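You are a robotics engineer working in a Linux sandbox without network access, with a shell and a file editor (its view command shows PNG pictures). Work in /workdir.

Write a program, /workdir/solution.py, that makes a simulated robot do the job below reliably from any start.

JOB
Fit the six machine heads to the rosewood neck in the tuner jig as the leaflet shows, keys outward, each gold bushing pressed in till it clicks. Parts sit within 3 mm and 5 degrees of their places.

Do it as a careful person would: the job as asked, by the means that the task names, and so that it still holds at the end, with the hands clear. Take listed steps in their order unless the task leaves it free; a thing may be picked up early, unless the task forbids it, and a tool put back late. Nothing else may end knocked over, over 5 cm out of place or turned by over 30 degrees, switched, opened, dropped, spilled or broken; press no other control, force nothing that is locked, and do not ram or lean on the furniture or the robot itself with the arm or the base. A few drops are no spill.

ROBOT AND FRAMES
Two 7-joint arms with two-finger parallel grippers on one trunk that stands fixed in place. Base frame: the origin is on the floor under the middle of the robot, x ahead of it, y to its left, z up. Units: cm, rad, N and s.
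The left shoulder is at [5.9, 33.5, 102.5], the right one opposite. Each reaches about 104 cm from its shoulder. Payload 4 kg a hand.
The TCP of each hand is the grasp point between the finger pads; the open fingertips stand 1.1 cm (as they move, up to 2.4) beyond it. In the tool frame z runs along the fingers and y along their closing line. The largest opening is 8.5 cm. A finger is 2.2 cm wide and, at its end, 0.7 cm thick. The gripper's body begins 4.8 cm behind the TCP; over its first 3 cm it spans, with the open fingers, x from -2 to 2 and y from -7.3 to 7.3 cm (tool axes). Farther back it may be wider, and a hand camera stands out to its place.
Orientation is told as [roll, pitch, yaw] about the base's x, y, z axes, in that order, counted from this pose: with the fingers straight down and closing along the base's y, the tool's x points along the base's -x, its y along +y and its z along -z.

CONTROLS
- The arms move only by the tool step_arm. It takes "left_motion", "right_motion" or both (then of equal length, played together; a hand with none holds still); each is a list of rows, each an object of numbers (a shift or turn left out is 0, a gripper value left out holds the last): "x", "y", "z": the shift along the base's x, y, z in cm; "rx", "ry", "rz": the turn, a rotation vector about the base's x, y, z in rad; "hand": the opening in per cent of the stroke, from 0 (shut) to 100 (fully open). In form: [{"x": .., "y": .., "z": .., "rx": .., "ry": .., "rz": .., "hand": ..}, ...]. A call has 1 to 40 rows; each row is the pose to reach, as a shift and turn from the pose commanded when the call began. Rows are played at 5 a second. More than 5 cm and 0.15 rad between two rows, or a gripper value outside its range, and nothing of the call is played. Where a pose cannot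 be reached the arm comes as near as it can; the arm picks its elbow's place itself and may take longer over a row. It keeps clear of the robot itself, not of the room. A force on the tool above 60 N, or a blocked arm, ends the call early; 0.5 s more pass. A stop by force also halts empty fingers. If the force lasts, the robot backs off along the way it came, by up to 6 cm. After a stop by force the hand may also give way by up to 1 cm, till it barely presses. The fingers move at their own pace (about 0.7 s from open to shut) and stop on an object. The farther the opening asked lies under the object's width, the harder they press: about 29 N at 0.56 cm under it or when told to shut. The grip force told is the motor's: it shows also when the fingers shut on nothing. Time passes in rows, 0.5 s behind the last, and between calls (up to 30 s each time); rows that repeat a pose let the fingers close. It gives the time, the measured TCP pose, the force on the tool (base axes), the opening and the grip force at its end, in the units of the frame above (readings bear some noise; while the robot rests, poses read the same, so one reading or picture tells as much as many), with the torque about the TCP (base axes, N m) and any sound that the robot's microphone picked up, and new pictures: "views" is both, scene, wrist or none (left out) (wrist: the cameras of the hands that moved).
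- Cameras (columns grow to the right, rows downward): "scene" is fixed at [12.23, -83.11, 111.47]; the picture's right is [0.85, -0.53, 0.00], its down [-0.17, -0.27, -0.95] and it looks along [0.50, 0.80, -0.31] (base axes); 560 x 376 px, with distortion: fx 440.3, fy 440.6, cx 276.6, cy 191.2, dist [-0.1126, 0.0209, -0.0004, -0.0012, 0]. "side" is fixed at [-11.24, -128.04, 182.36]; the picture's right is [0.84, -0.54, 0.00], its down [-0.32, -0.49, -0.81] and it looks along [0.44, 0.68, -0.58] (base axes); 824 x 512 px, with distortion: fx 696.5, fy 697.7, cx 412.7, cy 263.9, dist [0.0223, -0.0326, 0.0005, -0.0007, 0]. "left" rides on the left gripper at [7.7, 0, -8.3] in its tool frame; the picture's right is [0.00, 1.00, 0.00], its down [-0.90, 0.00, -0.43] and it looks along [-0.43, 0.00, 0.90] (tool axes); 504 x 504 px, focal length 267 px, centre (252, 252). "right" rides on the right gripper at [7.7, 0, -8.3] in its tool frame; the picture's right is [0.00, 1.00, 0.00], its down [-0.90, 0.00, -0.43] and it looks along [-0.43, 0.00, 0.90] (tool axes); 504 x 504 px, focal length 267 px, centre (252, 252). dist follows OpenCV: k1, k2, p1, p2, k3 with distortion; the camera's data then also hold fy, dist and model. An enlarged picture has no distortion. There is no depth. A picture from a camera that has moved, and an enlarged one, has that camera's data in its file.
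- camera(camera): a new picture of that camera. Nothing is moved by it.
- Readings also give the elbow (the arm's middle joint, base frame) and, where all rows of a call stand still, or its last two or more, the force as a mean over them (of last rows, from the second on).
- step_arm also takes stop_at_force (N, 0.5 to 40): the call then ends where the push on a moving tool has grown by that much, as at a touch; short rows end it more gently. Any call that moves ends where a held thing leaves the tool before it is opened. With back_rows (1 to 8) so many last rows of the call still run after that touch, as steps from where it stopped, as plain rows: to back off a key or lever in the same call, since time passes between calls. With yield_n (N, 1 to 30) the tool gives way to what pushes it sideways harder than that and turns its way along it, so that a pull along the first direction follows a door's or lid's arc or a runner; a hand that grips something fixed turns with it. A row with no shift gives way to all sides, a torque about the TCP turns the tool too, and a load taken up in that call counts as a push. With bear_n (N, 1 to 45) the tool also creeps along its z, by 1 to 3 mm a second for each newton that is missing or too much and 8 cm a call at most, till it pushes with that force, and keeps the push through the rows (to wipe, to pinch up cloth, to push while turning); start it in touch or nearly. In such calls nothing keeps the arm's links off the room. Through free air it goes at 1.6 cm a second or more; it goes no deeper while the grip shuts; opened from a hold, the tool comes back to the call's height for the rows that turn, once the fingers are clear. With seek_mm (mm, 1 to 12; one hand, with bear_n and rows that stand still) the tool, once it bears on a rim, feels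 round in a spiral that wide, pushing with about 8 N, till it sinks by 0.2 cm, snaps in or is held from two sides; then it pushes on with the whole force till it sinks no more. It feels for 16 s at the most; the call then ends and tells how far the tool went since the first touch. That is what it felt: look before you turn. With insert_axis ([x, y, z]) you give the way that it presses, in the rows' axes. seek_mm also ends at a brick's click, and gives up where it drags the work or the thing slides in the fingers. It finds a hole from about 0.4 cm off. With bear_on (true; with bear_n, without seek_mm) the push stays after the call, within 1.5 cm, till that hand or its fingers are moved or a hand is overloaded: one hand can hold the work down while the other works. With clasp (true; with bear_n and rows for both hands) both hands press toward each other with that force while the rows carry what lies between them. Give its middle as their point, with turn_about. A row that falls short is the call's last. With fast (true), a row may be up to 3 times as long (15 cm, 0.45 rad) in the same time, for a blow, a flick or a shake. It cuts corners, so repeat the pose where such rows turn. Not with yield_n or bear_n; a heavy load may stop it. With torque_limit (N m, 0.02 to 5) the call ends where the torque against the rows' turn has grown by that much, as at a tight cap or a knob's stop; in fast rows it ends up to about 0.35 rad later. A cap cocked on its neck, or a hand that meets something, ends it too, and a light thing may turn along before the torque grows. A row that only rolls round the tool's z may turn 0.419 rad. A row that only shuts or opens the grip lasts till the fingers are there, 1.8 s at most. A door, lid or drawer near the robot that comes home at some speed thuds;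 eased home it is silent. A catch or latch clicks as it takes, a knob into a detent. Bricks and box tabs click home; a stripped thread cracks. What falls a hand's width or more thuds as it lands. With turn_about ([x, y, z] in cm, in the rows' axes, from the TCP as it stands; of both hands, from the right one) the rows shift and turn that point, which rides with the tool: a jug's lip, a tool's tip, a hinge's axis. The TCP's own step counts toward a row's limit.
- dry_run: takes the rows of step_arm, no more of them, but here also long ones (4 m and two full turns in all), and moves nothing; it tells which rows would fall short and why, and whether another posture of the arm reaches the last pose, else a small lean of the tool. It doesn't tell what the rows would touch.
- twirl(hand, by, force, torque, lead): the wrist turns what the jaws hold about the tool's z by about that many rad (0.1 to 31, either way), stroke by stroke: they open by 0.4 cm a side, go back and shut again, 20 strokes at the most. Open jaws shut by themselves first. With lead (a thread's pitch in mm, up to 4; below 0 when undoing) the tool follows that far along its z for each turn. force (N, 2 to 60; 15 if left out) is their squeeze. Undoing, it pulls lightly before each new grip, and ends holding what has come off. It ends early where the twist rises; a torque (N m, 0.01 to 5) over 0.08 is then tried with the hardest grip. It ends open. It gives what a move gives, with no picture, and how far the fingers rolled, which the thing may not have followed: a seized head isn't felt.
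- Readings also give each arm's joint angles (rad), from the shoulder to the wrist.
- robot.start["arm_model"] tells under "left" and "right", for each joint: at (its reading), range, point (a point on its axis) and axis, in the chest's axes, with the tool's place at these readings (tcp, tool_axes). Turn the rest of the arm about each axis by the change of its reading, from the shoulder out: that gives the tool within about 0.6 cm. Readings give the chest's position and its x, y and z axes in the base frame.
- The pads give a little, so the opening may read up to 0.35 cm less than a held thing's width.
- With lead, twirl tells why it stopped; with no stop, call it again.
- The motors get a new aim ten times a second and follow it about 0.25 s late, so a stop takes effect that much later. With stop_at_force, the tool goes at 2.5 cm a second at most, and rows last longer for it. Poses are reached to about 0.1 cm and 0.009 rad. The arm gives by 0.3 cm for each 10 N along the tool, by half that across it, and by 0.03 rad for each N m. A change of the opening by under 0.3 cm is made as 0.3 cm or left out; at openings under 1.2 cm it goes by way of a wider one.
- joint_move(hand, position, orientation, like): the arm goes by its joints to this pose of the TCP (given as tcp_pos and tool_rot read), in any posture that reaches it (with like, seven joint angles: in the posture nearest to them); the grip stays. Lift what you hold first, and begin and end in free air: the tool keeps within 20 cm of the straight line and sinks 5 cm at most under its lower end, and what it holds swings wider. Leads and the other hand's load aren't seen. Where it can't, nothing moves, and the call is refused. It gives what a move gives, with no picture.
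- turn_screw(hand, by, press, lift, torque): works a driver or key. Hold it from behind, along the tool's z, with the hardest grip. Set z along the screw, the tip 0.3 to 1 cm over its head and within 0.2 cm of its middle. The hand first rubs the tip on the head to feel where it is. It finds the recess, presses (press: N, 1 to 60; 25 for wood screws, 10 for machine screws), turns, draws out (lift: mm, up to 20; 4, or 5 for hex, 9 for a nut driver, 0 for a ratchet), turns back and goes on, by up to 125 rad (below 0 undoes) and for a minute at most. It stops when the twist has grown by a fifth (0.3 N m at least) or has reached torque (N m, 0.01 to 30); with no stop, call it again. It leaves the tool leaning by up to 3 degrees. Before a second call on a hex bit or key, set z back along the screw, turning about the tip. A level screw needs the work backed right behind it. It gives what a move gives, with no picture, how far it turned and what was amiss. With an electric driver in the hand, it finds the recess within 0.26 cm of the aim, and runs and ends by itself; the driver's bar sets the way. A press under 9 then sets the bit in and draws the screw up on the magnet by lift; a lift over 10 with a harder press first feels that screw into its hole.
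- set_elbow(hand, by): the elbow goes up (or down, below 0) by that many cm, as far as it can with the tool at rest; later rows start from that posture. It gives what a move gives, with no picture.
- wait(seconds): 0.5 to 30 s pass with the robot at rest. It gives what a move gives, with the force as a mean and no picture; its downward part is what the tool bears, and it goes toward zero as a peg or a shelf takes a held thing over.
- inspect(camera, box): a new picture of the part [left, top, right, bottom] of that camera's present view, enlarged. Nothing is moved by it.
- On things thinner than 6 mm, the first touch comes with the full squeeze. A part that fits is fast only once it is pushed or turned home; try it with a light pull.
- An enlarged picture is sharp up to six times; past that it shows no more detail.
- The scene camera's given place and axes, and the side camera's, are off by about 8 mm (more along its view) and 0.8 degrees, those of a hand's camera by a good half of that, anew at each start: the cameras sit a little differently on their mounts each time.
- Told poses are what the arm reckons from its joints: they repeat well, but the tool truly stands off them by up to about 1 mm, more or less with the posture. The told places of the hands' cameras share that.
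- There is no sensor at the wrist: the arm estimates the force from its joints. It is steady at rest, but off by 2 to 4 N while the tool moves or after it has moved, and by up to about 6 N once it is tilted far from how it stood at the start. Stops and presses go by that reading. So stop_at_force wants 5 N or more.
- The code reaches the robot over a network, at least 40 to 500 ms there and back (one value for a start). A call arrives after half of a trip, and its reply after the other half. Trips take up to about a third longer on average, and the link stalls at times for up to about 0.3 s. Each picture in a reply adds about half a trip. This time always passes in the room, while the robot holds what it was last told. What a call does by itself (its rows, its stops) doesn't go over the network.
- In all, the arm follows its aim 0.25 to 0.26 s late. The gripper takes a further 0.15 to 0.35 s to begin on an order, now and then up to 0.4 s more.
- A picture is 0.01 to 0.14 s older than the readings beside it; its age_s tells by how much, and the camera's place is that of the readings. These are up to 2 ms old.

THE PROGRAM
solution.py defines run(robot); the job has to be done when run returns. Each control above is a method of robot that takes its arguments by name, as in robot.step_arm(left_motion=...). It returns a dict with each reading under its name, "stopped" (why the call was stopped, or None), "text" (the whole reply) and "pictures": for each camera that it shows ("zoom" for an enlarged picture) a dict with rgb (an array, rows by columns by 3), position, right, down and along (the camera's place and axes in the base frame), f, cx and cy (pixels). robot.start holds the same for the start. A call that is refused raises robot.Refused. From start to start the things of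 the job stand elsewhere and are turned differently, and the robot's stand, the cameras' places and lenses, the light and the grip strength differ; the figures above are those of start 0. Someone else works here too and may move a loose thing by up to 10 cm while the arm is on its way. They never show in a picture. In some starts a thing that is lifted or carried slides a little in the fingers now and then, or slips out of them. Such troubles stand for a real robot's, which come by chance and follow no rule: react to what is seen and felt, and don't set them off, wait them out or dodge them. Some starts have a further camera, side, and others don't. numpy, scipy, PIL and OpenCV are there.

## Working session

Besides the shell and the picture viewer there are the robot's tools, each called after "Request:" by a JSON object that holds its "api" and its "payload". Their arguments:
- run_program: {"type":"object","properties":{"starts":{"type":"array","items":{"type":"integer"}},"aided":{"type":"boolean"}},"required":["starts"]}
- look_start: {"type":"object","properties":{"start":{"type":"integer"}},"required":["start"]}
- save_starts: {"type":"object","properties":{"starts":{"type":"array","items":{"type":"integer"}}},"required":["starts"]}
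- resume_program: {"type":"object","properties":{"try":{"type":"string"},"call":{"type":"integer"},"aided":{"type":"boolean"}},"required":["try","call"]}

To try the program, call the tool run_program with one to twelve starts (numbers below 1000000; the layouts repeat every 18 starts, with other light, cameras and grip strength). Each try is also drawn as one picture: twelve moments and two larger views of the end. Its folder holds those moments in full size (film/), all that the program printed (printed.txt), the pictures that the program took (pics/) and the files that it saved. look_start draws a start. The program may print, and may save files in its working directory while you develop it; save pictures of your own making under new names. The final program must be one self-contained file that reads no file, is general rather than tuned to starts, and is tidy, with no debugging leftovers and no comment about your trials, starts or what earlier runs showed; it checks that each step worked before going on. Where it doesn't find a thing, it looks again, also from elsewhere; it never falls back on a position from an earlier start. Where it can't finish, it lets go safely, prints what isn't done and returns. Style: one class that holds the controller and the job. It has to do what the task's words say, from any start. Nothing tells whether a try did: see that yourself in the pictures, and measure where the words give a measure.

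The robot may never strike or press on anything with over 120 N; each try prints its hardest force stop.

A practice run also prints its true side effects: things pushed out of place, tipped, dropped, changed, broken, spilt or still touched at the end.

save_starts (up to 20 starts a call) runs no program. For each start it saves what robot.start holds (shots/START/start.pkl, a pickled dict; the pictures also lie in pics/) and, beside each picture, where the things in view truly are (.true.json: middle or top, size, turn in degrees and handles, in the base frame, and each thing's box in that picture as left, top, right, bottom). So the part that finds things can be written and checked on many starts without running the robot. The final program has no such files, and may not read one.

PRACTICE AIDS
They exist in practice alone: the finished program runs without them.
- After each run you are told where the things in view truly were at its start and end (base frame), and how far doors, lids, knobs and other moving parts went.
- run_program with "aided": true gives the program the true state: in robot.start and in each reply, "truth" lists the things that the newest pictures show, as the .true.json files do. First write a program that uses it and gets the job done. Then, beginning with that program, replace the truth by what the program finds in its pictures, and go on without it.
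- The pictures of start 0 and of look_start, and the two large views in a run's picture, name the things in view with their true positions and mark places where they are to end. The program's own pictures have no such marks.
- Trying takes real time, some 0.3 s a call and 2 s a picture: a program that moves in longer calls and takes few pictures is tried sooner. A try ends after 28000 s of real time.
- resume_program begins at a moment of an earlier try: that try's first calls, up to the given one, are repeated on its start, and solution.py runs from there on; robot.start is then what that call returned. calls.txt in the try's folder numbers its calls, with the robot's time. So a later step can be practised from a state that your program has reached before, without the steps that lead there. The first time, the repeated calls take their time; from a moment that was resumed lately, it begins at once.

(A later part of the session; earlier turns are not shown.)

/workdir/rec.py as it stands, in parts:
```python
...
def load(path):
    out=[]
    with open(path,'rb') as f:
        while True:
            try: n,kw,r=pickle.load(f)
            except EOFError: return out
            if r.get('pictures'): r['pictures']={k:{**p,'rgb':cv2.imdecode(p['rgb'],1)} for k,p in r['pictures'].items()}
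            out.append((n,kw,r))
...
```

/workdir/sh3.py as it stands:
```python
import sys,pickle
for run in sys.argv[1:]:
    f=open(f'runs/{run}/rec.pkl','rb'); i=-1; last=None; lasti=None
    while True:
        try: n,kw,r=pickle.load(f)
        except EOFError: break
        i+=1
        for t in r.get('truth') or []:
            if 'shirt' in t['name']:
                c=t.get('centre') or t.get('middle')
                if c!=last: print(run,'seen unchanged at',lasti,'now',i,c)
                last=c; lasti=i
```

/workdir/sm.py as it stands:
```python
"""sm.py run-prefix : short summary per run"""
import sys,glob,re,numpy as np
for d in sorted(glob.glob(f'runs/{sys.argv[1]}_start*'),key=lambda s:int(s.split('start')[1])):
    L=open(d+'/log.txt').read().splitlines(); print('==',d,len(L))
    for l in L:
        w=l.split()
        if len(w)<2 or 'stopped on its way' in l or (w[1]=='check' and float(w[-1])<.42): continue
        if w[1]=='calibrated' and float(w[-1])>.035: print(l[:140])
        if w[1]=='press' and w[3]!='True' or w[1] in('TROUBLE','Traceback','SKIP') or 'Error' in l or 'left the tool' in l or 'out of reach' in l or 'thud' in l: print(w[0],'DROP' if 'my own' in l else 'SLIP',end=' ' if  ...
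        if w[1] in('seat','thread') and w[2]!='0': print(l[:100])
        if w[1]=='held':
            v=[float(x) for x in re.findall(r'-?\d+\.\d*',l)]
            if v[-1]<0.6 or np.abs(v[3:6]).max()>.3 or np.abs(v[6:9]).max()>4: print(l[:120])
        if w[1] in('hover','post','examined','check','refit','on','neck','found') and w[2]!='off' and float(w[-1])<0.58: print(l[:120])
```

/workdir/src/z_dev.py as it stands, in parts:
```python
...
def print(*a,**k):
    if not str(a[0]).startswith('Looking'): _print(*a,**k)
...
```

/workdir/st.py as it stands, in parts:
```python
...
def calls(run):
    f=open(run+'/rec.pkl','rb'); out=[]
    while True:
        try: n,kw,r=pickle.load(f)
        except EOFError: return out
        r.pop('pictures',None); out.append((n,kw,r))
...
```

Request:
{"api": "run_program", "payload": {"starts": [26,32,33,34,35]}}

```text
start 26: the program ran to its end; ended at 1137 s after 625 calls; force stops 0; side effects: none; picture: runs/025_start26/film.png
truly, at the start (base frame, cm): tuner jig middle [73.0, -16.5, 76.0], turned -90.0 degrees; rosewood neck middle [55.5, -17.2, 75.3], turned -93.0 degrees; machine head middle [57.5, 31.6, 76.9], turned -86.0 degrees; machine head middle [52.9, 23.3, 76.9], turned 99.0 degrees; machine head middle [57.5, 19.5, 76.9], turned -90.0 degrees; machine head middle [66.0, 31.4, 76.9], turned -93.0 degrees; machine head middle [66.0, 25.3, 76.9], turned -96.0 degrees; machine head middle [68.0, 18.1, 76.9], turned -42.0 degrees; gold bushing middle [74.9, 16.1, 75.6], turned 159.0 degrees; gold bushing middle [73.3, 27.4, 75.6], turned -17.0 degrees; gold bushing middle [58.2, 27.9, 75.6], turned 164.0 degrees; gold bushing middle [81.0, 31.5, 75.6], turned 180.0 degrees; gold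 bushing middle [74.7, 33.3, 75.6], turned -168.0 degrees; gold bushing middle [81.5, 21.7, 75.6], turned 174.0 degrees; tuner board middle [68.5, 25.5, 74.9], turned -90.0 degrees; grey t-shirt middle [66.5, 50.6, 78.1], its own corners (two of the hem, then the upper outer ends) [[52.9, 55.0, 74.2], [66.5, 52.4, 74.1], [57.9, 42.9, 74.3], [59.5, 58.4, 74.1]], the middle of its top edge [80.5, 49.7, 74.9], 13% lying open
truly, at the end (base frame, cm): tuner jig middle [73.1, -16.5, 76.0], turned -90.0 degrees; rosewood neck middle [73.0, -17.5, 78.0], turned -90.0 degrees; machine head middle [77.0, 1.7, 77.4], turned -90.0 degrees; machine head middle [69.1, 5.7, 77.4], turned 90.0 degrees; machine head middle [77.0, -2.3, 77.4], turned -90.0 degrees; machine head middle [69.1, -2.3, 77.4], turned 90.0 degrees; machine head middle [77.0, 5.7, 77.4], turned -90.0 degrees; machine head middle [69.1, 1.7, 77.4], turned 90.0 degrees; gold bushing middle [70.5, -2.3, 78.2], turned 134.0 degrees; gold bushing middle [70.5, 1.7, 78.2], turned 38.0 degrees; gold bushing middle [75.5, 5.7, 78.2], turned -148.0 degrees; gold bushing middle [75.5, -2.3, 78.2], turned 146.0 degrees; gold bushing middle [70.5, 5.7, 78.2], turned -146.0 degrees; gold bushing middle [75.5, 1.7, 78.2], turned 120.0 degrees; tuner board middle [68.5, 25.5, 74.9], turned -90.0 degrees; grey t-shirt middle [66.5, 50.6, 78.1], its own corners (two of the hem, then the upper outer ends) [[52.9, 55.0, 74.2], [66.5, 52.4, 74.1], [57.9, 42.9, 74.3], [59.5, 58.4, 74.1]], the middle of its top edge [80.5, 49.7, 74.9], 13% lying open
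Done. Machine heads in their pockets: 6 of 6. Neck laid over the posts: yes. Bushings pressed in: 6 of 6. Hands clear: yes.

start 32: the program ran to its end; ended at 1287 s after 649 calls; force stops 0; side effects: none; picture: runs/025_start32/film.png
truly, at the start (base frame, cm): tuner jig middle [73.0, -21.5, 76.0], turned -90.0 degrees; rosewood neck middle [55.5, -21.5, 75.3], turned -92.0 degrees; machine head middle [54.8, 26.6, 76.9], turned -3.0 degrees; machine head middle [57.5, 20.6, 76.9], turned -86.0 degrees; machine head middle [57.5, 14.5, 76.9], turned -90.0 degrees; machine head middle [70.2, 26.7, 76.9], turned -134.0 degrees; machine head middle [68.5, 17.7, 76.9], turned -53.0 degrees; machine head middle [60.0, 9.0, 76.0], turned -95.0 degrees; gold bushing middle [76.0, 26.5, 75.6], turned 180.0 degrees; gold bushing middle [63.3, 23.6, 75.6], turned -63.0 degrees; gold bushing middle [76.7, 23.1, 75.6], turned 23.0 degrees; gold bushing middle [81.0, 26.5, 75.6], turned -180.0 degrees; gold bushing middle [80.9, 23.2, 75.6], turned 150.0 degrees; gold bushing middle [82.3, 12.8, 75.6], turned -52.0 degrees; grey t-shirt middle [66.5, 45.6, 78.1], its own corners (two of the hem, then the upper outer ends) [[52.9, 50.0, 74.2], [66.5, 47.4, 74.1], [57.9, 37.9, 74.3], [59.5, 53.5, 74.1]], the middle of its top edge [80.4, 44.7, 74.9], 13% lying open; tuner board middle [68.5, 20.5, 74.9], turned -90.0 degrees
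truly, at the end (base frame, cm): tuner jig middle [73.0, -21.5, 76.0], turned -90.0 degrees; rosewood neck middle [73.0, -22.3, 78.0], turned -90.0 degrees; machine head middle [69.1, -7.2, 77.4], turned 90.0 degrees; machine head middle [77.0, 0.8, 77.4], turned -90.0 degrees; machine head middle [77.0, -3.2, 77.4], turned -90.0 degrees; machine head middle [69.0, -3.2, 77.4], turned 91.0 degrees; machine head middle [69.1, 0.8, 77.4], turned 90.0 degrees; machine head middle [77.0, -7.2, 77.4], turned -91.0 degrees; gold bushing middle [70.5, -3.2, 78.2], turned 170.0 degrees; gold bushing middle [70.5, 0.8, 78.2], turned -107.0 degrees; gold bushing middle [70.5, -7.2, 78.2], turned 86.0 degrees; gold bushing middle [75.5, -7.2, 78.2], turned -174.0 degrees; gold bushing middle [75.5, -3.2, 78.2], turned 100.0 degrees; gold bushing middle [75.5, 0.8, 78.2], turned -35.0 degrees; grey t-shirt middle [66.5, 45.6, 78.1], its own corners (two of the hem, then the upper outer ends) [[52.9, 50.0, 74.2], [66.5, 47.4, 74.1], [57.9, 37.9, 74.3], [59.5, 53.5, 74.1]], the middle of its top edge [80.4, 44.7, 74.9], 13% lying open; tuner board middle [68.5, 20.7, 74.9], turned -90.0 degrees
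Done. Machine heads in their pockets: 6 of 6. Neck laid over the posts: yes. Bushings pressed in: 6 of 6. Hands clear: yes.

start 33: the program ran to its end; ended at 1006 s after 584 calls; force stops 0; side effects: none; picture: runs/025_start33/film.png
truly, at the start (base frame, cm): tuner jig middle [73.0, -21.5, 76.0], turned -90.0 degrees; rosewood neck middle [58.0, -25.4, 75.3], turned -91.0 degrees; machine head middle [57.0, 29.6, 76.9], turned 29.0 degrees; machine head middle [54.8, 21.3, 76.9], turned 165.0 degrees; machine head middle [57.5, 14.5, 76.9], turned -90.0 degrees; machine head middle [66.0, 26.4, 76.9], turned -93.0 degrees; machine head middle [72.3, 17.6, 76.9], turned -44.0 degrees; machine head middle [56.9, 9.3, 76.3], turned 24.0 degrees; gold bushing middle [65.6, 14.0, 75.6], turned -22.0 degrees; gold bushing middle [71.8, 22.8, 75.6], turned 71.0 degrees; gold bushing middle [73.2, 12.6, 75.6], turned 168.0 degrees; gold bushing middle [81.0, 26.5, 75.6], turned 180.0 degrees; gold bushing middle [79.7, 19.4, 75.6], turned -139.0 degrees; gold bushing middle [81.0, 14.5, 75.6], turned 180.0 degrees; tuner board middle [68.5, 20.5, 74.9], turned -90.0 degrees; grey t-shirt middle [66.5, 45.6, 78.1], its own corners (two of the hem, then the upper outer ends) [[52.9, 50.0, 74.2], [66.5, 47.4, 74.1], [57.9, 37.9, 74.3], [59.5, 53.5, 74.1]], the middle of its top edge [80.4, 44.7, 74.9], 13% lying open
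truly, at the end (base frame, cm): tuner jig middle [73.0, -21.5, 76.0], turned -90.0 degrees; rosewood neck middle [73.0, -22.4, 78.0], turned -90.0 degrees; machine head middle [77.0, -7.3, 77.4], turned -90.0 degrees; machine head middle [69.1, 0.8, 77.4], turned 89.0 degrees; machine head middle [77.0, -3.3, 77.4], turned -90.0 degrees; machine head middle [77.0, 0.7, 77.4], turned -90.0 degrees; machine head middle [69.1, -7.2, 77.4], turned 90.0 degrees; machine head middle [69.1, -3.3, 77.4], turned 90.0 degrees; gold bushing middle [70.5, -7.3, 78.2], turned -51.0 degrees; gold bushing middle [75.5, 0.7, 78.2], turned 42.0 degrees; gold bushing middle [70.5, -3.3, 78.2], turned 172.0 degrees; gold bushing middle [75.5, -7.3, 78.2], turned 170.0 degrees; gold bushing middle [70.5, 0.7, 78.2], turned -164.0 degrees; gold bushing middle [75.5, -3.3, 78.2], turned 171.0 degrees; grey t-shirt middle [66.5, 45.6, 78.1], its own corners (two of the hem, then the upper outer ends) [[52.9, 50.0, 74.2], [66.5, 47.4, 74.1], [57.9, 37.9, 74.3], [59.5, 53.5, 74.1]], the middle of its top edge [80.4, 44.7, 74.9], 13% lying open; tuner board middle [68.5, 20.5, 74.9], turned -90.0 degrees
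Done. Machine heads in their pockets: 6 of 6. Neck laid over the posts: yes. Bushings pressed in: 6 of 6. Hands clear: yes.

start 34: the program ran to its end; ended at 1477 s after 881 calls; force stops 0; side effects: none; picture: runs/025_start34/film.png
truly, at the start (base frame, cm): tuner jig middle [73.0, -11.5, 76.0], turned -90.0 degrees; rosewood neck middle [51.9, -14.9, 75.3], turned -92.0 degrees; machine head middle [57.5, 36.6, 76.9], turned -86.0 degrees; machine head middle [57.5, 30.6, 76.9], turned -86.0 degrees; machine head middle [57.5, 24.5, 76.9], turned -90.0 degrees; machine head middle [64.1, 30.4, 76.9], turned 40.0 degrees; machine head middle [71.4, 22.3, 76.9], turned 177.0 degrees; machine head middle [58.1, 20.1, 76.3], turned -64.0 degrees; gold bushing middle [74.5, 34.1, 75.6], turned -46.0 degrees; gold bushing middle [65.6, 36.3, 75.6], turned 62.0 degrees; gold bushing middle [64.7, 20.2, 74.7], turned 115.0 degrees; gold bushing middle [81.6, 38.1, 75.6], turned 98.0 degrees; gold bushing middle [81.0, 30.5, 75.6], turned 180.0 degrees; gold bushing middle [82.5, 24.5, 75.6], turned -100.0 degrees; tuner board middle [68.5, 30.5, 74.9], turned -90.0 degrees; grey t-shirt middle [66.5, 55.6, 78.1], its own corners (two of the hem, then the upper outer ends) [[52.9, 60.0, 74.2], [66.5, 57.4, 74.1], [57.9, 47.9, 74.3], [59.5, 63.4, 74.1]], the middle of its top edge [80.5, 54.7, 74.9], 13% lying open
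truly, at the end (base frame, cm): tuner jig middle [73.0, -11.5, 76.0], turned -90.0 degrees; rosewood neck middle [72.9, -12.4, 78.0], turned -90.0 degrees; machine head middle [76.9, 2.7, 77.4], turned -90.0 degrees; machine head middle [76.9, 6.7, 77.4], turned -90.0 degrees; machine head middle [69.0, 2.7, 77.4], turned 90.0 degrees; machine head middle [76.9, 10.7, 77.4], turned -90.0 degrees; machine head middle [69.0, 6.7, 77.4], turned 90.0 degrees; machine head middle [69.0, 10.8, 77.4], turned 90.0 degrees; gold bushing middle [70.5, 10.8, 78.2], turned 23.0 degrees; gold bushing middle [70.5, 6.8, 78.2], turned -113.0 degrees; gold bushing middle [70.4, 2.8, 78.2], turned -163.0 degrees; gold bushing middle [75.5, 6.7, 78.2], turned 60.0 degrees; gold bushing middle [75.4, 2.7, 78.2], turned 165.0 degrees; gold bushing middle [75.5, 10.7, 78.2], turned -100.0 degrees; tuner board middle [68.5, 30.5, 74.9], turned -90.0 degrees; grey t-shirt middle [66.5, 55.6, 78.1], its own corners (two of the hem, then the upper outer ends) [[52.9, 60.0, 74.2], [66.5, 57.4, 74.1], [57.9, 47.9, 74.3], [59.5, 63.4, 74.1]], the middle of its top edge [80.5, 54.7, 74.9], 13% lying open
Done. Machine heads in their pockets: 6 of 6. Neck laid over the posts: yes. Bushings pressed in: 6 of 6. Hands clear: yes.

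start 35: the program ran to its end; ended at 1608 s after 1004 calls; force stops 0; side effects: tn tuner0 on the floor; picture: runs/025_start35/film.png
truly, at the start (base frame, cm): tuner jig middle [73.0, -26.5, 76.0], turned -90.0 degrees; rosewood neck middle [54.0, -30.5, 75.3], turned -90.0 degrees; machine head middle [57.5, 21.6, 76.9], turned -86.0 degrees; machine head middle [64.2, 23.6, 76.9], turned -44.0 degrees; machine head middle [53.0, 6.4, 76.9], turned 91.0 degrees; machine head middle [64.6, 6.8, 76.9], turned -88.0 degrees; machine head middle [58.5, 11.1, 76.9], turned -102.0 degrees; machine head middle [65.8, 15.0, 76.9], turned -127.0 degrees; gold bushing middle [58.7, 4.7, 74.7], turned -124.0 degrees; gold bushing middle [71.3, 7.6, 75.6], turned -136.0 degrees; gold bushing middle [76.0, 17.5, 75.6], turned -139.0 degrees; gold bushing middle [81.0, 21.5, 75.6], turned 180.0 degrees; gold bushing middle [75.3, 24.2, 75.6], turned -3.0 degrees; gold bushing middle [81.8, 13.5, 75.6], turned 76.0 degrees; tuner board middle [68.5, 15.5, 74.9], turned -90.0 degrees; grey t-shirt middle [66.5, 40.6, 78.1], its own corners (two of the hem, then the upper outer ends) [[52.9, 45.0, 74.2], [66.5, 42.4, 74.1], [57.9, 32.9, 74.3], [59.5, 48.4, 74.1]], the middle of its top edge [80.4, 39.7, 74.9], 13% lying open
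truly, at the end (base frame, cm): tuner jig middle [73.0, -26.5, 76.0], turned -90.0 degrees; rosewood neck middle [54.0, -30.5, 75.3], turned -90.0 degrees; machine head middle [28.8, 21.2, 1.0], turned 17.0 degrees; machine head middle [77.0, -12.2, 77.4], turned -90.0 degrees; machine head middle [69.0, -12.2, 77.4], turned 90.0 degrees; machine head middle [77.0, -4.3, 77.4], turned -89.0 degrees; machine head middle [76.9, -8.3, 77.4], turned -90.0 degrees; machine head middle [69.0, -4.2, 77.4], turned 90.0 degrees; gold bushing middle [58.7, 4.7, 74.7], turned -124.0 degrees; gold bushing middle [71.3, 7.6, 75.6], turned -136.0 degrees; gold bushing middle [76.0, 17.5, 75.6], turned -139.0 degrees; gold bushing middle [81.0, 21.5, 75.6], turned 180.0 degrees; gold bushing middle [75.3, 24.2, 75.6], turned -3.0 degrees; gold bushing middle [81.8, 13.5, 75.6], turned 76.0 degrees; grey t-shirt middle [66.5, 40.6, 78.1], its own corners (two of the hem, then the upper outer ends) [[52.9, 45.0, 74.2], [66.5, 42.4, 74.1], [57.9, 32.9, 74.3], [59.5, 48.4, 74.1]], the middle of its top edge [80.4, 39.7, 74.9], 13% lying open; tuner board middle [68.5, 15.5, 74.9], turned -90.0 degrees
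Not done. Machine heads in their pockets: 5 of 6. Neck laid over the posts: no. Bushings pressed in: 0 of 6. Hands clear: yes.
```

```bash
cd /workdir && python3 sm.py 025 | cut -c1-200 | head -150; python3 sh3.py 025_start35 2>&1 | tail -3
```

```text
== runs/025_start26 1124
[49] DROP [84] DROP [119] DROP [173] DROP [292] SLIP
[350] DROP [350] TROUBLE the neck has left the fingers  
[505] on post [ 0.03 -0.05  0.09] 0.39
[505] TROUBLE a bushing is not on its post  
[516] on post [-0.11 -0.04  0.13] 0.56
== runs/025_start32 1037
[68] DROP [103] DROP [214] examined machine head [ 53.18 -16.41  77.04] 100.56 13.61 0.36
[214] TROUBLE a machine head was not found where it was thou ght to be 
[265] DROP [301] DROP [354] held [-0.39 -0.    2.12] [-0.    0.1  -0.05] [0.02 0.01 2.56] 0.44
[358] held [-0.36  0.    2.12] [ 0.    0.03 -0.01] [-0.03 -0.    0.56] 0.36
[358] TROUBLE the machine head sits badly in the fingers  
[360] DROP [389] examined machine head [ 57.43 -11.34  76.12] 93.04 150.13 0.38
[395] examined machine head [ 53.85 -10.96  75.  ] 85.90 36.18 0.36
[429] held [-0.44 -0.    2.  ] [ 0.01  0.02 -0.02] [-0.   -0.01  0.7 ] 0.58
[487] hover [ 0.03 -0.    0.  ] 0.52
== runs/025_start33 862
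[49] DROP [87] held [-0.17 -0.    2.04] [ 0.   -0.03  0.  ] [ 0.24 -0.   -0.29] 0.58
[213] DROP [213] TROUBLE the neck has left the fingers  
[241] DROP [241] TROUBLE the neck could not be carried back  
[299] DROP [299] TROUBLE the neck has left the fingers  
[414] hover [-0.03  0.01  0.  ] 0.56
[444] DROP == runs/025_start34 1595
[72] held [-0.15  0.    1.4 ] [ 0.01 -0.02 -0.04] [ 0.53  0.32 -4.59] 0.87
[89] SLIP
[126] SLIP
[183] DROP [242] SLIP
[348] DROP [402] held [-0.11  0.    2.15] [ 0.02  0.06 -0.  ] [-0.03  0.01 -0.45] 0.49
[464] SLIP
[525] TROUBLE the fingers did not close on a bushing  
[632] DROP [696] DROP [748] DROP [823] hover [ 0.01  0.04 -0.  ] 0.47
== runs/025_start35 1093
[110] DROP [185] DROP [186] grip left 2.40 2.40 None [1.9, -2.1, -0.8] ['heard: th ud']
[214] examined machine head [ 65.65 -35.12  75.28] 89.76 82.20 0.45
[220] examined machine head [ 51.51 -23.18  75.9 ] 76.01 11.67 0.37
[226] examined machine head [ 51.39 -20.12  75.83] 82.04 20.65 0.37
[226] TROUBLE a machine head was not found where it was thou ght to be 
[255] examined machine head [ 57.45 -21.07  75.64] 99.20 -54.50 0.44
[255] TROUBLE a machine head was not found where it was thou ght to be 
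[284] examined machine head [ 67.27 -29.91  74.37] 8.37 94.60 0.38
[290] examined machine head [ 51.56 -25.57  76.91] 104.25 5.60 0.36
[296] examined machine head [ 51.68 -19.76  77.25] 84.12 -4.89 0.40
[296] TROUBLE a machine head was not found where it was thou ght to be 
[325] examined machine head [ 51.57 -23.24  77.37] 96.31 24.64 0.48
[331] examined machine head [ 51.51 -20.22  76.91] 99.96 -2.66 0.36
[337] examined machine head [ 55.77 -19.72  75.92] 100.58 159.10 0.38
[337] TROUBLE a machine head was not found where it was thou ght to be 
[365] move left [ 48.95 -23.76 84.59] [0.05 0.26 0.36] [-1.8  arm can: row 6 (row 6: the arm would meet the other arm; short by 0.4 cm and 0.035 rad)']
[367] move left [ 44.69 -17.8 98. ] [ 4.29 -5.66 -12.92] [-0 he arm can: row 1 (row 1: the arm would meet the other arm; short by 2.4 cm and 0.0 rad)']
[394] examined machine head [ 66.   -32.29  78.25] 143.93 -36.31 0.39
[400] examined machine head [ 52.1  -26.2   75.64] 84.37 7.66 0.42
[406] examined machine head [ 55.79 -19.59  76.11] 108.43 160.78 0.37
[406] TROUBLE a machine head was not found where it was thou ght to be 
[435] examined machine head [ 51.57 -23.26  75.66] 74.55 14.93 0.39
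[441] examined machine head [ 65.96 -32.48  78.19] 146.03 -30.85 0.37
[447] examined machine head [ 55.99 -20.32  75.79] 81.25 159.00 0.41
[447] TROUBLE a machine head was not found where it was thou ght to be 
[476] examined machine head [ 51.53 -19.92  76.51] 91.07 11.88 0.38
[476] TROUBLE a machine head was not found where it was thou ght to be 
[505] examined machine head [ 66.11 -32.95  77.58] 153.57 -0.02 0.39
[511] examined machine head [ 51.63 -19.83  77.35] 86.51 -6.54 0.38
[511] TROUBLE a machine head was not found where it was thou ght to be 
[513] move left [ 45.44 -18.07 98. ] [ 4.39 -5.72 -12.76] [- he arm can: row 1 (row 1: the arm would meet the other arm; short by 1.7 cm and 0.0 rad)']
[540] examined machine head [ 55.64 -19.66  76.26] 102.67 162.52 0.37
[546] examined machine head [ 51.58 -25.64  76.28] 93.43 -4.31 0.37
[546] TROUBLE a machine head was not found where it was thou ght to be 
[575] examined machine head [ 55.79 -20.89  76.26] 89.52 -74.67 0.36
[575] TROUBLE a machine head was not found where it was thou ght to be 
[604] examined machine head [ 65.66 -34.78  75.25] 89.13 91.04 0.45
[610] examined machine head [ 51.64 -19.9   77.53] 87.97 -7.07 0.39
[610] TROUBLE a machine head was not found where it was thou ght to be 
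[612] move left [ 45.47 -18.25 98. ] [ 4.39 -5.8 -13.1 ] [-0 he arm can: row 1 (row 1: the arm would meet the other arm; short by 2.0 cm and 0.0 rad)']
[639] examined machine head [ 51.53 -23.27  75.58] 75.66 16.38 0.37
[645] examined machine head [ 51.37 -20.11  75.75] 82.01 21.11 0.37
[651] examined machine head [ 52.07 -31.41  76.57] 96.35 -9.30 0.44
[651] TROUBLE a machine head was not found where it was thou ght to be 
[680] examined machine head [ 55.91 -20.15  75.61] 84.59 152.16 0.37
[680] TROUBLE a machine head was not found where it was thou ght to be 
[709] examined machine head [ 67.28 -29.9   74.37] 9.03 94.73 0.37
[715] examined machine head [ 51.52 -23.31  75.6 ] 75.18 17.58 0.37
[715] TROUBLE a machine head was not found where it was thou ght to be 
[744] examined machine head [ 55.7  -23.88  77.29] 103.69 121.19 0.40
[750] examined machine head [ 67.34 -29.92  74.46] 12.76 94.05 0.36
[756] examined machine head [ 55.73 -19.6   76.07] 106.37 165.02 0.36
[756] TROUBLE a machine head was not found where it was thou ght to be 
[785] examined machine head [ 51.43 -23.19  75.63] 83.79 13.32 0.36
[791] examined machine head [ 51.38 -20.05  76.11] 84.30 15.90 0.37
[791] TROUBLE a machine head was not found where it was thou ght to be 
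[820] examined machine head [ 67.63 -31.49  75.47] 87.89 91.89 0.36
[826] examined machine head [ 54.78 -22.05  77.54] 157.74 8.08 0.36
[826] TROUBLE a machine head was not found where it was thou ght to be 
[855] examined machine head [ 51.75 -25.91  76.26] 101.44 -28.24 0.36
[861] examined machine head [ 51.41 -20.23  75.85] 81.22 21.82 0.38
[867] examined machine head [ 51.34 -29.02  75.45] 87.08 22.32 0.38
[867] TROUBLE a machine head was not found where it was thou ght to be 
[896] examined machine head [ 52.13 -19.94  77.09] 85.73 -19.45 0.38
[896] TROUBLE a machine head was not found where it was thou ght to be 
[925] examined machine head [ 65.68 -34.74  75.34] 88.27 89.95 0.45
[925] TROUBLE a machine head was not found where it was thou ght to be 
[954] examined machine head [ 51.27 -20.29  76.19] 87.14 -13.02 0.41
[960] examined machine head [ 52.09 -31.44  76.54] 95.57 -0.93 0.43
[966] examined machine head [ 67.76 -30.64  78.15] 141.27 -129.48 0.39
[966] TROUBLE a machine head was not found where it was thou ght to be 
[995] examined machine head [ 51.38 -20.04  76.21] 86.69 16.80 0.37
[1001] examined machine head [ 51.46 -20.11  75.63] 83.21 25.10 0.36
[1001] TROUBLE a machine head was not found where it was tho ught to be 
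```

```bash
cd /workdir && cat lg.sh; bash lg.sh 025_start35 155 192 " dry " 230 | head -70; echo; bash lg.sh 025_start35 360 369 " dry " 260; bash lg.sh 025_start26 495 520 " dry " 200
```

```text
awk -F'[][]' -v a=$2 -v b=$3 '($2>=a && $2<=b)' runs/$1/log.txt | grep -v "${4:- dry }" | sed 's/  */ /g' | cut -c1-${5:-190}
[156] move left [62.17 12.65 84.95] [0.01 0.02 0.01] [ 0.15 -0.02 0.08] [0.2, 0.0, 0.3] 8.52 []
[158] move left [64.52 9.45 83.92] [-0.04 -0.05 -0.01] [-0.08 -0.01 -0.09] [-0.1, 0.9, 1.2] 8.52 []
[159] examined machine head [64.61 15.87 74.87] 0.75 -37.42 0.83
[159] option 0 1.81 [64.49 15.71 79.09] 52.58 15.00 -> [70.52 -4. 79.61] -90.22 14.98 [0.44] 0.03 0.40
[160] option 0 1.81 [64.28 15.43 79.09] 52.58 22.50 -> [70.51 -7.65 79.61] -90.22 22.48 [0.55] 0.03 0.00
[160] option 0 1.85 [64.38 15.57 79.32] 52.58 30.00 -> [70.51 -7.82 79.84] -90.22 29.98 [0.72] 0.03 0.00
[160] option 0 2.11 [64.54 15.69 79.09] 67.58 15.00 -> [70.46 -8.01 79.61] -75.22 14.99 [0.44] 0.03 0.00
[160] option 0 2.25 [64.4 15.36 79.09] 67.58 22.50 -> [70.37 -7.67 79.61] -75.22 22.49 [0.55] 0.03 0.00
[160] option 0 2.29 [64.78 15.75 79.09] -37.42 -15.00 -> [70.3 -8.2 79.61] -180.22 -15.03 [0.44] 0.03 0.00
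[160] option 0 2.30 [64.8 15.8 79.09] -22.42 -15.00 -> [70.31 -8.26 79.61] -165.22 -15.03 [0.44] 0.03 0.00
[160] option 0 2.31 [64.82 15.85 79.09] -7.42 -15.00 -> [70.35 -4.31 79.61] -150.22 -15.03 [0.44] 0.03 0.40
[160] option 0 2.36 [64.22 15.36 79.33] 52.58 37.50 -> [70.51 -7.56 79.85] -90.23 37.48 [0.85] 0.03 0.00
[160] option 0 2.38 [64.54 15.69 79.09] -112.42 -15.00 -> [70.46 -8.01 79.61] 104.78 -14.99 [0.44] 0.03 0.00
[160] option 0 2.51 [64.59 15.67 79.09] -97.42 -15.00 -> [70.41 -8.03 79.61] 119.78 -15.00 [0.44] 0.03 0.00
[160] option 0 2.54 [64.47 15.52 79.32] 67.58 30.00 -> [70.41 -7.83 79.84] -75.23 29.99 [0.72] 0.03 0.00
[160] option 0 2.56 [64.49 15.71 79.09] -127.42 -15.00 -> [70.52 -4. 79.61] 89.78 -14.98 [0.44] 0.03 0.40
[160] option 0 2.59 [64.59 15.67 79.09] 82.58 15.00 -> [70.41 -8.03 79.61] -60.22 15.00 [0.44] 0.03 0.00
[160] option 0 2.64 [64.4 15.36 79.09] -112.42 -22.50 -> [70.37 -7.67 79.61] 104.78 -22.49 [0.55] 0.03 0.00
[160] option 0 2.72 [64.28 15.43 79.09] -127.42 -22.50 -> [70.51 -7.65 79.61] 89.78 -22.48 [0.55] 0.03 0.00
[160] option 0 2.81 [64.04 15.12 79.13] 52.58 45.00 -> [70.51 -7.25 79.65] -90.23 44.98 [0.61] 0.03 0.00
[160] option 0 2.90 [64.52 15.95 79.13] -37.42 -7.50 -> [70.65 -4.21 79.65] -180.22 -7.53 [0.48] 0.03 0.40
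[160] option 0 3.00 [64.63 15.99 79.13] -97.42 -7.50 -> [70.58 -4.31 79.65] 119.78 -7.50 [0.48] 0.03 0.40
[160] option 0 3.01 [64.37 15.28 79.33] 67.58 37.50 -> [70.34 -7.58 79.85] -75.23 37.49 [0.85] 0.03 0.00
[160] option 0 3.01 [64.54 15.32 79.09] 82.58 22.50 -> [70.23 -7.72 79.61] -60.22 22.50 [0.55] 0.03 0.00
[160] option 0 3.07 [64.38 15.57 79.32] -127.42 -30.00 -> [70.51 -7.82 79.84] 89.78 -29.98 [0.72] 0.03 0.00
[160] option 0 3.07 [64.1 15.48 79.33] 37.58 37.50 -> [70.69 -3.58 79.85] -105.22 37.47 [0.85] 0.03 0.40
[160] option 0 3.09 [64.54 15.32 79.09] -97.42 -22.50 -> [70.23 -7.72 79.61] 119.78 -22.50 [0.55] 0.03 0.00
[160] option 0 3.17 [64.55 15.4 79.05] 82.58 7.50 -> [70.29 -3.79 79.57] -60.22 7.50 [0.48] 0.03 0.40
[160] option 0 3.28 [64.47 15.52 79.32] -112.42 -30.00 -> [70.41 -7.83 79.84] 104.77 -29.99 [0.72] 0.03 0.00
[160] option 0 3.29 [64.56 15.49 79.32] 82.58 30.00 -> [70.32 -7.87 79.84] -60.23 30.00 [0.72] 0.03 0.00
[161] move left [64.49 15.71 82.79] [-0.02 0.06 0.06] [-0.24 0.04 0.08] [0.0, -0.6, 1.2] 1.88 []
[162] hover [-0. -0.01 -0. ] 0.86
[163] move left [64.49 15.69 79.09] [-0.02 -0.01 -0.05] [-0.17 0.13 0.11] [-0.8, 0.3, 1.0] 1.88 []
[164] grip left 0 0.60 None [-0.7, 0.2, 1.2] []
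[165] move left [69.62 -1.03 84.83] [ 0.05 0.11 -0.06] [-0.22 0.16 -0.13] [2.1, -0.9, 0.9] 0.60 []
[166] move left [70.53 -3.98 84.08] [-0.03 0.07 -0.05] [-0. -0.04 0.05] [1.0, -2.0, 1.4] 0.60 []
[167] move left [70.53 -3.98 81.18] [ 0. 0.01 -0.03] [-0. -0.04 0.05] [0.8, -0.7, 0.2] 0.60 []
[168] held [-0.16 -0. 1.31] [0. 0.05 0. ] [-0.02 -0.01 0.48] 0.88
[169] refit jig [-0.06 -0. -0. ] -0.29 1.00
[170] move left [70.47 -4.03 79.48] [ 0. -0.01 0.11] [-0.03 -0.1 -0. ] [-0.5, 0.1, 2.5] 0.60 []
[170] seat 0 [ 0. -0.01 0.01]
[171] held [-0.16 -0. 1.31] [ 0. -0.01 -0. ] [ 0.04 -0. 0.35] 0.88
[171] seated [ 0.01 -0.02 0.01] [ 0.01 -0.11 0.35]
[172] grip left 1.80 1.80 None [0.2, -1.4, 1.0] []
[173] move left [70.47 -4.03 82.48] [ 0.02 -0. 0.02] [-0.03 -0.1 -0. ] [0.0, -3.5, 0.9] 1.80 []
[173] CHECKPOINT [0, 1, 2, 3, 5] False []
[174] move left [59.23 25.32 84.2 ] [-0.02 0.03 0.02] [-0.03 0.21 -0.04] [1.2, -1.6, 1.1] 8.52 []
[176] move left [55.47 23.54 85.67] [-0.02 -0.01 0.04] [ 0.04 0.18 -0.13] [1.6, 0.0, 0.3] 8.52 []
[178] move left [58.15 19.7 87.09] [-0.02 -0.06 -0.05] [-0.04 0.2 -0.35] [1.8, -0.7, 0.7] 8.52 []
[179] examined machine head [55.97 21.51 74.85] 0.51 3.90 0.86
[179] option 0 2.21 [56.16 21.58 79.09] 18.90 -15.00 -> [70.25 -8.26 79.61] -165.29 -15.03 [0.44] 0.03 0.00
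[180] option 0 2.22 [56.03 21.32 79.09] -71.10 -15.00 -> [70.4 -8.01 79.61] 104.70 -14.99 [0.44] 0.03 0.00
[180] option 0 2.26 [56. 20.96 79.09] 93.90 22.50 -> [70.45 -7.65 79.61] -90.30 22.48 [0.55] 0.03 0.00
[180] option 0 2.27 [56.17 21.53 79.09] 3.90 -15.00 -> [70.24 -8.2 79.61] -180.30 -15.03 [0.44] 0.03 0.00
[180] option 0 2.34 [55.99 21.13 79.32] 93.90 30.00 -> [70.45 -7.82 79.83] -90.30 29.98 [0.72] 0.03 0.00
[180] option 0 2.37 [56.49 21.69 79.09] 18.90 -22.50 -> [69.91 -8.35 79.61] -165.29 -22.53 [0.55] 0.03 0.00
[180] option 0 2.43 [56.08 21.34 79.09] -56.10 -15.00 -> [70.35 -8.03 79.61] 119.70 -14.99 [0.44] 0.03 0.00
[180] option 0 2.48 [56. 20.96 79.09] -86.10 -22.50 -> [70.45 -7.65 79.61] 89.70 -22.48 [0.55] 0.03 0.00
[180] option 0 2.52 [56.14 20.99 79.09] -71.10 -22.50 -> [70.31 -7.67 79.61] 104.70 -22.49 [0.55] 0.03 0.00
[180] option 0 2.63 [56.42 21.82 79.09] 33.90 -22.50 -> [69.97 -8.48 79.61] -150.29 -22.53 [0.55] 0.03 0.00
[180] option 0 2.69 [56.03 21.32 79.09] 108.90 15.00 -> [70.4 -8.01 79.61] -75.30 14.99 [0.44] 0.03 0.00
[180] option 0 2.82 [56.52 21.55 79.09] 3.90 -22.50 -> [69.89 -8.2 79.61] -180.30 -22.53 [0.55] 0.03 0.00
[180] option 0 2.87 [55.99 21.13 79.32] -86.10 -30.00 -> [70.45 -7.82 79.83] 89.70 -29.98 [0.72] 0.03 0.00
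[180] option 0 2.88 [56.14 20.99 79.09] 108.90 22.50 -> [70.31 -7.67 79.61] -75.30 22.49 [0.55] 0.03 0.00
[180] option 0 2.89 [56.01 20.87 79.33] 93.90 37.50 -> [70.45 -7.56 79.85] -90.30 37.48 [0.85] 0.03 0.00
[180] option 0 3.02 [56.27 21.05 79.09] -56.10 -22.50 -> [70.17 -7.72 79.61] 119.70 -22.49 [0.55] 0.03 0.00
[180] option 0 3.03 [56.33 21.64 79.32] 18.90 -30.00 -> [70.08 -8.3 79.83] -165.30 -30.03 [0.72] 0.03 0.00
[180] option 0 3.17 [56.09 21.15 79.32] -71.10 -30.00 -> [70.35 -7.83 79.83] 104.70 -29.99 [0.72] 0.03 0.00
[180] option 0 3.20 [56.09 21.15 79.32] 108.90 30.00 -> [70.35 -7.83 79.83] -75.30 29.99 [0.72] 0.03 0.00
[180] option 0 3.37 [56.03 20.56 79.13] 93.90 45.00 -> [70.45 -7.25 79.65] -90.30 44.98 [0.61] 0.03 0.00

[360] found neck [ 53.82 -11.35 73.96] [ 0.01 -0.01 0.07] 0.94
[360] heads [(array([ 53. , -20.9, 75.5]), 75, 0.58), (array([ 66.9, -23.7, 77.3]), 59, 0.52)]
[360] bushings [(array([81. , 21.5, 76.2]), 0.54), (array([81.7, 13.5, 76.2]), 0.47), (array([76. , 17.5, 75.9]), 0.42), (array([75.2, 24.5, 75.9]), 0.27), (array([71.2, 7.7, 76.2]), 0.22), (array([58.5, 4.7, 74.5]), 0.22)] board [68.51 15.5 74.86] neck [ 53.8
[360] CHECKPOINT [0, 1, 2, 3, 5] False []
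[361] move left [ 53. -20.43 85.91] [-0.04 -0.01 0. ] [0.23 0.19 0.03] [2.2, 0.0, 1.0] 8.52 []
[363] move left [ 48.82 -19.74 83.92] [0.05 0.03 0. ] [ 0.13 -0.07 -0.01] [0.4, 1.0, 0.1] 8.52 []
[365] move left [ 48.95 -23.76 84.59] [0.05 0.26 0.36] [-1.82 -0.3 -0.33] [0.0, 0.4, -0.7] 8.52 ['left hand out of reach, approached as far as the arm can: row 6 (row 6: the arm would meet the other arm; short by 0.4 cm and 0.035 rad)']
[365] TROUBLE the left hand was stopped on its way 
[366] grip left 9.92 8.52 None [0.0, 0.5, -0.7] []
[367] move left [ 44.69 -17.8 98. ] [ 4.29 -5.66 -12.92] [-0.02 -0.11 -0. ] [0.1, 0.8, -0.4] 8.52 ['left hand out of reach, approached as far as the arm can: row 1 (row 1: the arm would meet the other arm; short by 2.4 cm and 0.0 rad)']
[368] park left [ 55.04 30.05 105.06] [0.093, 0.236, 0.028, 1.616, 0.016, 0.993, -0.073]
[369] move left [73.15 -5.24 85.45] [-0.05 -0.12 -0.09] [-0.08 0.13 -0.13] [0.9, -0.8, 0.4] 8.52 []
[495] move left [73.1 11.69 83.52] [ 0.02 -0.01 0.06] [-0.06 0.11 -0.09] [0.9, 2.1, -3.1] 1.55 []
[496] move left [74.6 6.26 83.32] [-0.07 0.01 0.02] [-0.06 0.11 -0.09] [1.6, 4.1, -5.0] 1.55 []
[497] held [-0.6 -0.01 1.86] [0.01 0.01 0.04] [0.1 0.17 0.01] 0.87
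[498] post [-0.09 0.02 0. ] 0.79
[499] move left [75.49 5.71 82.88] [0.04 0.04 0.06] [ 0.04 0.29 -0.08] [0.9, 2.7, -2.7] 1.52 []
[500] move left [75.49 5.71 81.78] [ 0. 0. -0.03] [ 0.04 0.29 -0.08] [0.5, 0.2, -2.5] 1.52 []
[500] thread 0 -0.03
[501] move left [75.49 5.71 81.18] [ 0.05 -0.04 -0.01] [ 0.04 0.29 -0.08] [-0.5, 0.0, -3.4] 1.52 []
[501] threaded -0.01
[502] grip left 2.72 2.73 None [-0.6, 0.1, -3.3] []
[503] move left [75.49 5.71 84.18] [ 0.05 -0.04 0.01] [ 0.04 0.29 -0.08] [0.7, 1.8, -5.5] 2.73 []
[504] move left [76.01 5.54 83.86] [ 0. 0.02 -0.01] [ 0.16 -0.36 0. ] [0.8, 2.0, -4.5] 2.73 []
[505] on post [ 0.03 -0.05 0.09] 0.39
[505] TROUBLE a bushing is not on its post 
[506] grip left 4.13 4.12 None [1.4, 1.5, -4.6] []
[507] move left [69. 8.34 98. ] [-0.03 -0.03 -0.03] [-0.08 -0.01 -0.06] [0.2, 0.3, -4.4] 4.12 []
[508] park left [ 55. 30.02 105.01] [0.094, 0.234, 0.024, 1.621, 0.023, 0.988, -0.079]
[509] move left [74.19 6.6 84.34] [ 0.02 -0.03 -0.07] [-0.05 0.1 -0.17] [0.4, 2.6, -3.7] 8.47 []
[511] move left [70.35 5.67 83.86] [-0.03 -0.01 -0.05] [0.06 0.31 0.01] [0.2, 1.8, -2.1] 8.47 []
[513] move left [72.08 1.9 85.67] [0. 0.03 0.01] [-0.28 0.32 -0.1 ] [1.3, 2.6, -1.9] 8.47 []
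[514] refit jig [-0.04 0.05 -0.01] -0.09 0.77
[514] check 0 [-0.01 -0.02 0.08] 0.76
[514] check 1 [-0.01 -0.03 0.07] 0.75
[514] check 2 [-0.02 -0.02 0.14] 0.77
[515] move left [75.96 5.59 83.84] [-0.07 -0.05 0.06] [-0.15 0.07 0.11] [1.4, 3.7, -3.2] 2.65 []
[516] on post [-0.11 -0.04 0.13] 0.56
[517] move left [75.85 5.54 82.04] [-0.01 -0. -0. ] [-0.15 0.07 -0.01] [0.1, 1.4, -3.5] 1.65 []
[518] grip left 0.90 0.88 None [0.1, 1.5, -3.6] []
[519] move left [75.01 5.88 76.44] [ 0.78 -0.3 5. ] [-0.08 -0.64 -0.16] [0.9, 2.9, -1.0] 0.88 stopped in row 24 (left hand): the force on the tool changed by as much as was asked; the ['heard: snap']
[519] press 28 True -0.00 0.88
[520] grip left 2.60 2.60 None [1.7, 1.1, -4.2] []
```

```bash
cd /workdir && bash lg.sh 025_start35 181 212 " dry \|option" 230 | head -50; python3 - <<'E'
import json,glob
print(open('/workdir/runs/025_start35/calls.txt').read().splitlines()[182:188])
E
ls shots | head -30; python3 - <<'E'
import json,glob
f=sorted(glob.glob('/workdir/shots/17/**/*.true.json',recursive=True))
print(f)
for t in json.load(open(f[0])) if f else []:
    print(t if not isinstance(t,dict) else {k:t[k] for k in t if k!='box'})
E
```

```text
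[181] move left [56.16 21.58 82.79] [ 0.03 -0.01 0.02] [0.06 0.34 0.05] [1.5, -0.2, 0.4] 1.80 []
[182] hover [ 0.05 -0.06 0. ] 0.93
[183] move left [56.21 21.51 79.1 ] [-0.04 0.01 -0.04] [ 0.06 0.34 -0.06] [0.5, -0.8, 2.1] 1.80 []
[184] grip left 0 0.55 None [0.8, -0.7, 1.3] []
[185] move left [65.42 2.06 84.9 ] [-6.49 13.73 0. ] [-0.01 12.6 85.21] [2.3, -1.9, -0.7] 0.00 the held thing left the tool (my own drop) ['heard: thud']
[185] TROUBLE the left hand was stopped on its way 
[186] grip left 2.40 2.40 None [1.9, -2.1, -0.8] ['heard: thud']
[187] move left [53.63 17.56 98. ] [-0.04 0.05 -0.03] [-0.02 -0.05 -0.11] [0.6, -2.2, 1.1] 2.40 []
[188] park left [ 54.97 30.04 105.04] [0.08, 0.237, 0.012, 1.616, 0.019, 0.995, -0.075]
[189] move left [73.12 -5.2 85.45] [ 0.02 -0.09 -0.05] [-0.01 -0.35 0.27] [-0.9, -1.1, 0.5] 8.52 []
[191] move left [69. -5.76 83.76] [ 0.02 -0.03 0.02] [-0.15 -0.06 0.05] [0.0, -1.2, 0.9] 8.52 []
[193] move left [70.32 -9.7 85.45] [-0.03 -0.01 -0.03] [-0.14 0.06 0.18] [1.5, 0.2, 1.3] 8.52 []
[194] refit jig [ 0.03 -0.05 0.02] -0.26 1.00
[194] check 0 [ 0.02 -0.02 -0. ] [-0.45 -0.07 0.14] 0.83
[194] check 1 [-0.05 -0.08 -0.02] [-0.13 0.48 0.17] 0.83
[194] check 2 [ 0.01 -0.05 -0.01] [0.61 0.38 0.72] 0.82
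[194] check 3 [0. 0.02 0.04] [ 0.8 -0.09 0.13] 0.86
[194] check 4 [ 0.07 0.08 -0.42] [ 8.63 2.41 -0. ] 0.35
[194] check 5 [0.01 0.01 0.05] [ 0.11 -0.47 -0.37] 0.85
[195] move left [66.98 -9.89 91.15] [ 0.03 -0. 0.06] [-0.17 -0.26 -0.15] [-0.1, -0.3, 0.0] 8.52 []
[197] move left [58.98 -2.39 91.15] [-0.01 0.03 -0.04] [0. 0.05 0.1 ] [-0.3, -0.7, 1.0] 8.52 []
[199] move left [66.98 5.11 91.15] [-0.03 0.02 -0.03] [ 0. 0.05 -0.01] [0.5, -1.8, 0.8] 8.52 []
[201] move left [58.98 12.61 91.15] [-0.02 -0.03 -0. ] [ 0. 0.05 -0.01] [1.4, -1.9, 1.7] 8.52 []
[203] move left [66.98 20.11 91.15] [0. 0.03 0.01] [ 0. 0.05 -0.01] [0.2, -2.1, 0.3] 8.52 []
[205] move left [58.98 27.61 91.15] [-0.01 0.02 -0.04] [-0.11 -0.1 0.06] [1.2, -2.1, 1.0] 8.52 []
[207] move left [66.98 35.11 91.15] [-0.04 -0.01 -0.05] [-0.11 0.1 -0.04] [0.2, -1.1, 0.7] 8.52 []
[208] found neck [ 53.84 -11.36 73.96] [ 0. -0.01 0.14] 0.93
[208] heads [(array([ 66.8, -27.3, 75.9]), 154, 0.58), (array([ 54.2, -21.1, 75.8]), 112, 0.54), (array([ 53.4, -20.9, 75.5]), 79, 0.52)]
[208] bushings [(array([81. , 21.5, 76.2]), 0.56), (array([76. , 17.5, 76.2]), 0.42), (array([82.2, 13.5, 75.9]), 0.38), (array([75.2, 24.2, 76.2]), 0.28), (array([71.5, 7.5, 75.5]), 0.28), (array([58.5, 4.7, 74.5]), 0.2)] board [
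[208] CHECKPOINT [0, 1, 2, 3, 5] False []
[209] move left [ 66.18 -23.17 84.58] [ 0.03 -0.02 0.01] [0.01 0.16 0.09] [0.4, -0.8, 1.5] 8.52 []
[211] move left [ 62.25 -22.78 83.65] [ 0.01 0.02 -0.04] [-0.05 0.06 -0.25] [0.0, -0.7, 0.8] 8.52 []
['183 286.2 s step_arm', '184 288.0 s step_arm', '185 290.2 s step_arm', '186 291.9 s step_arm', '187 293.7 s step_arm', '188 295.9 s joint_move']
0
1
10
11
12
13
14
15
16
17
2
3
4
5
6
7
8
9
['/workdir/shots/17/pics/000_left.true.json', '/workdir/shots/17/pics/000_right.true.json', '/workdir/shots/17/pics/000_scene.true.json', '/workdir/shots/17/pics/000_side.true.json']
time_s
things
```

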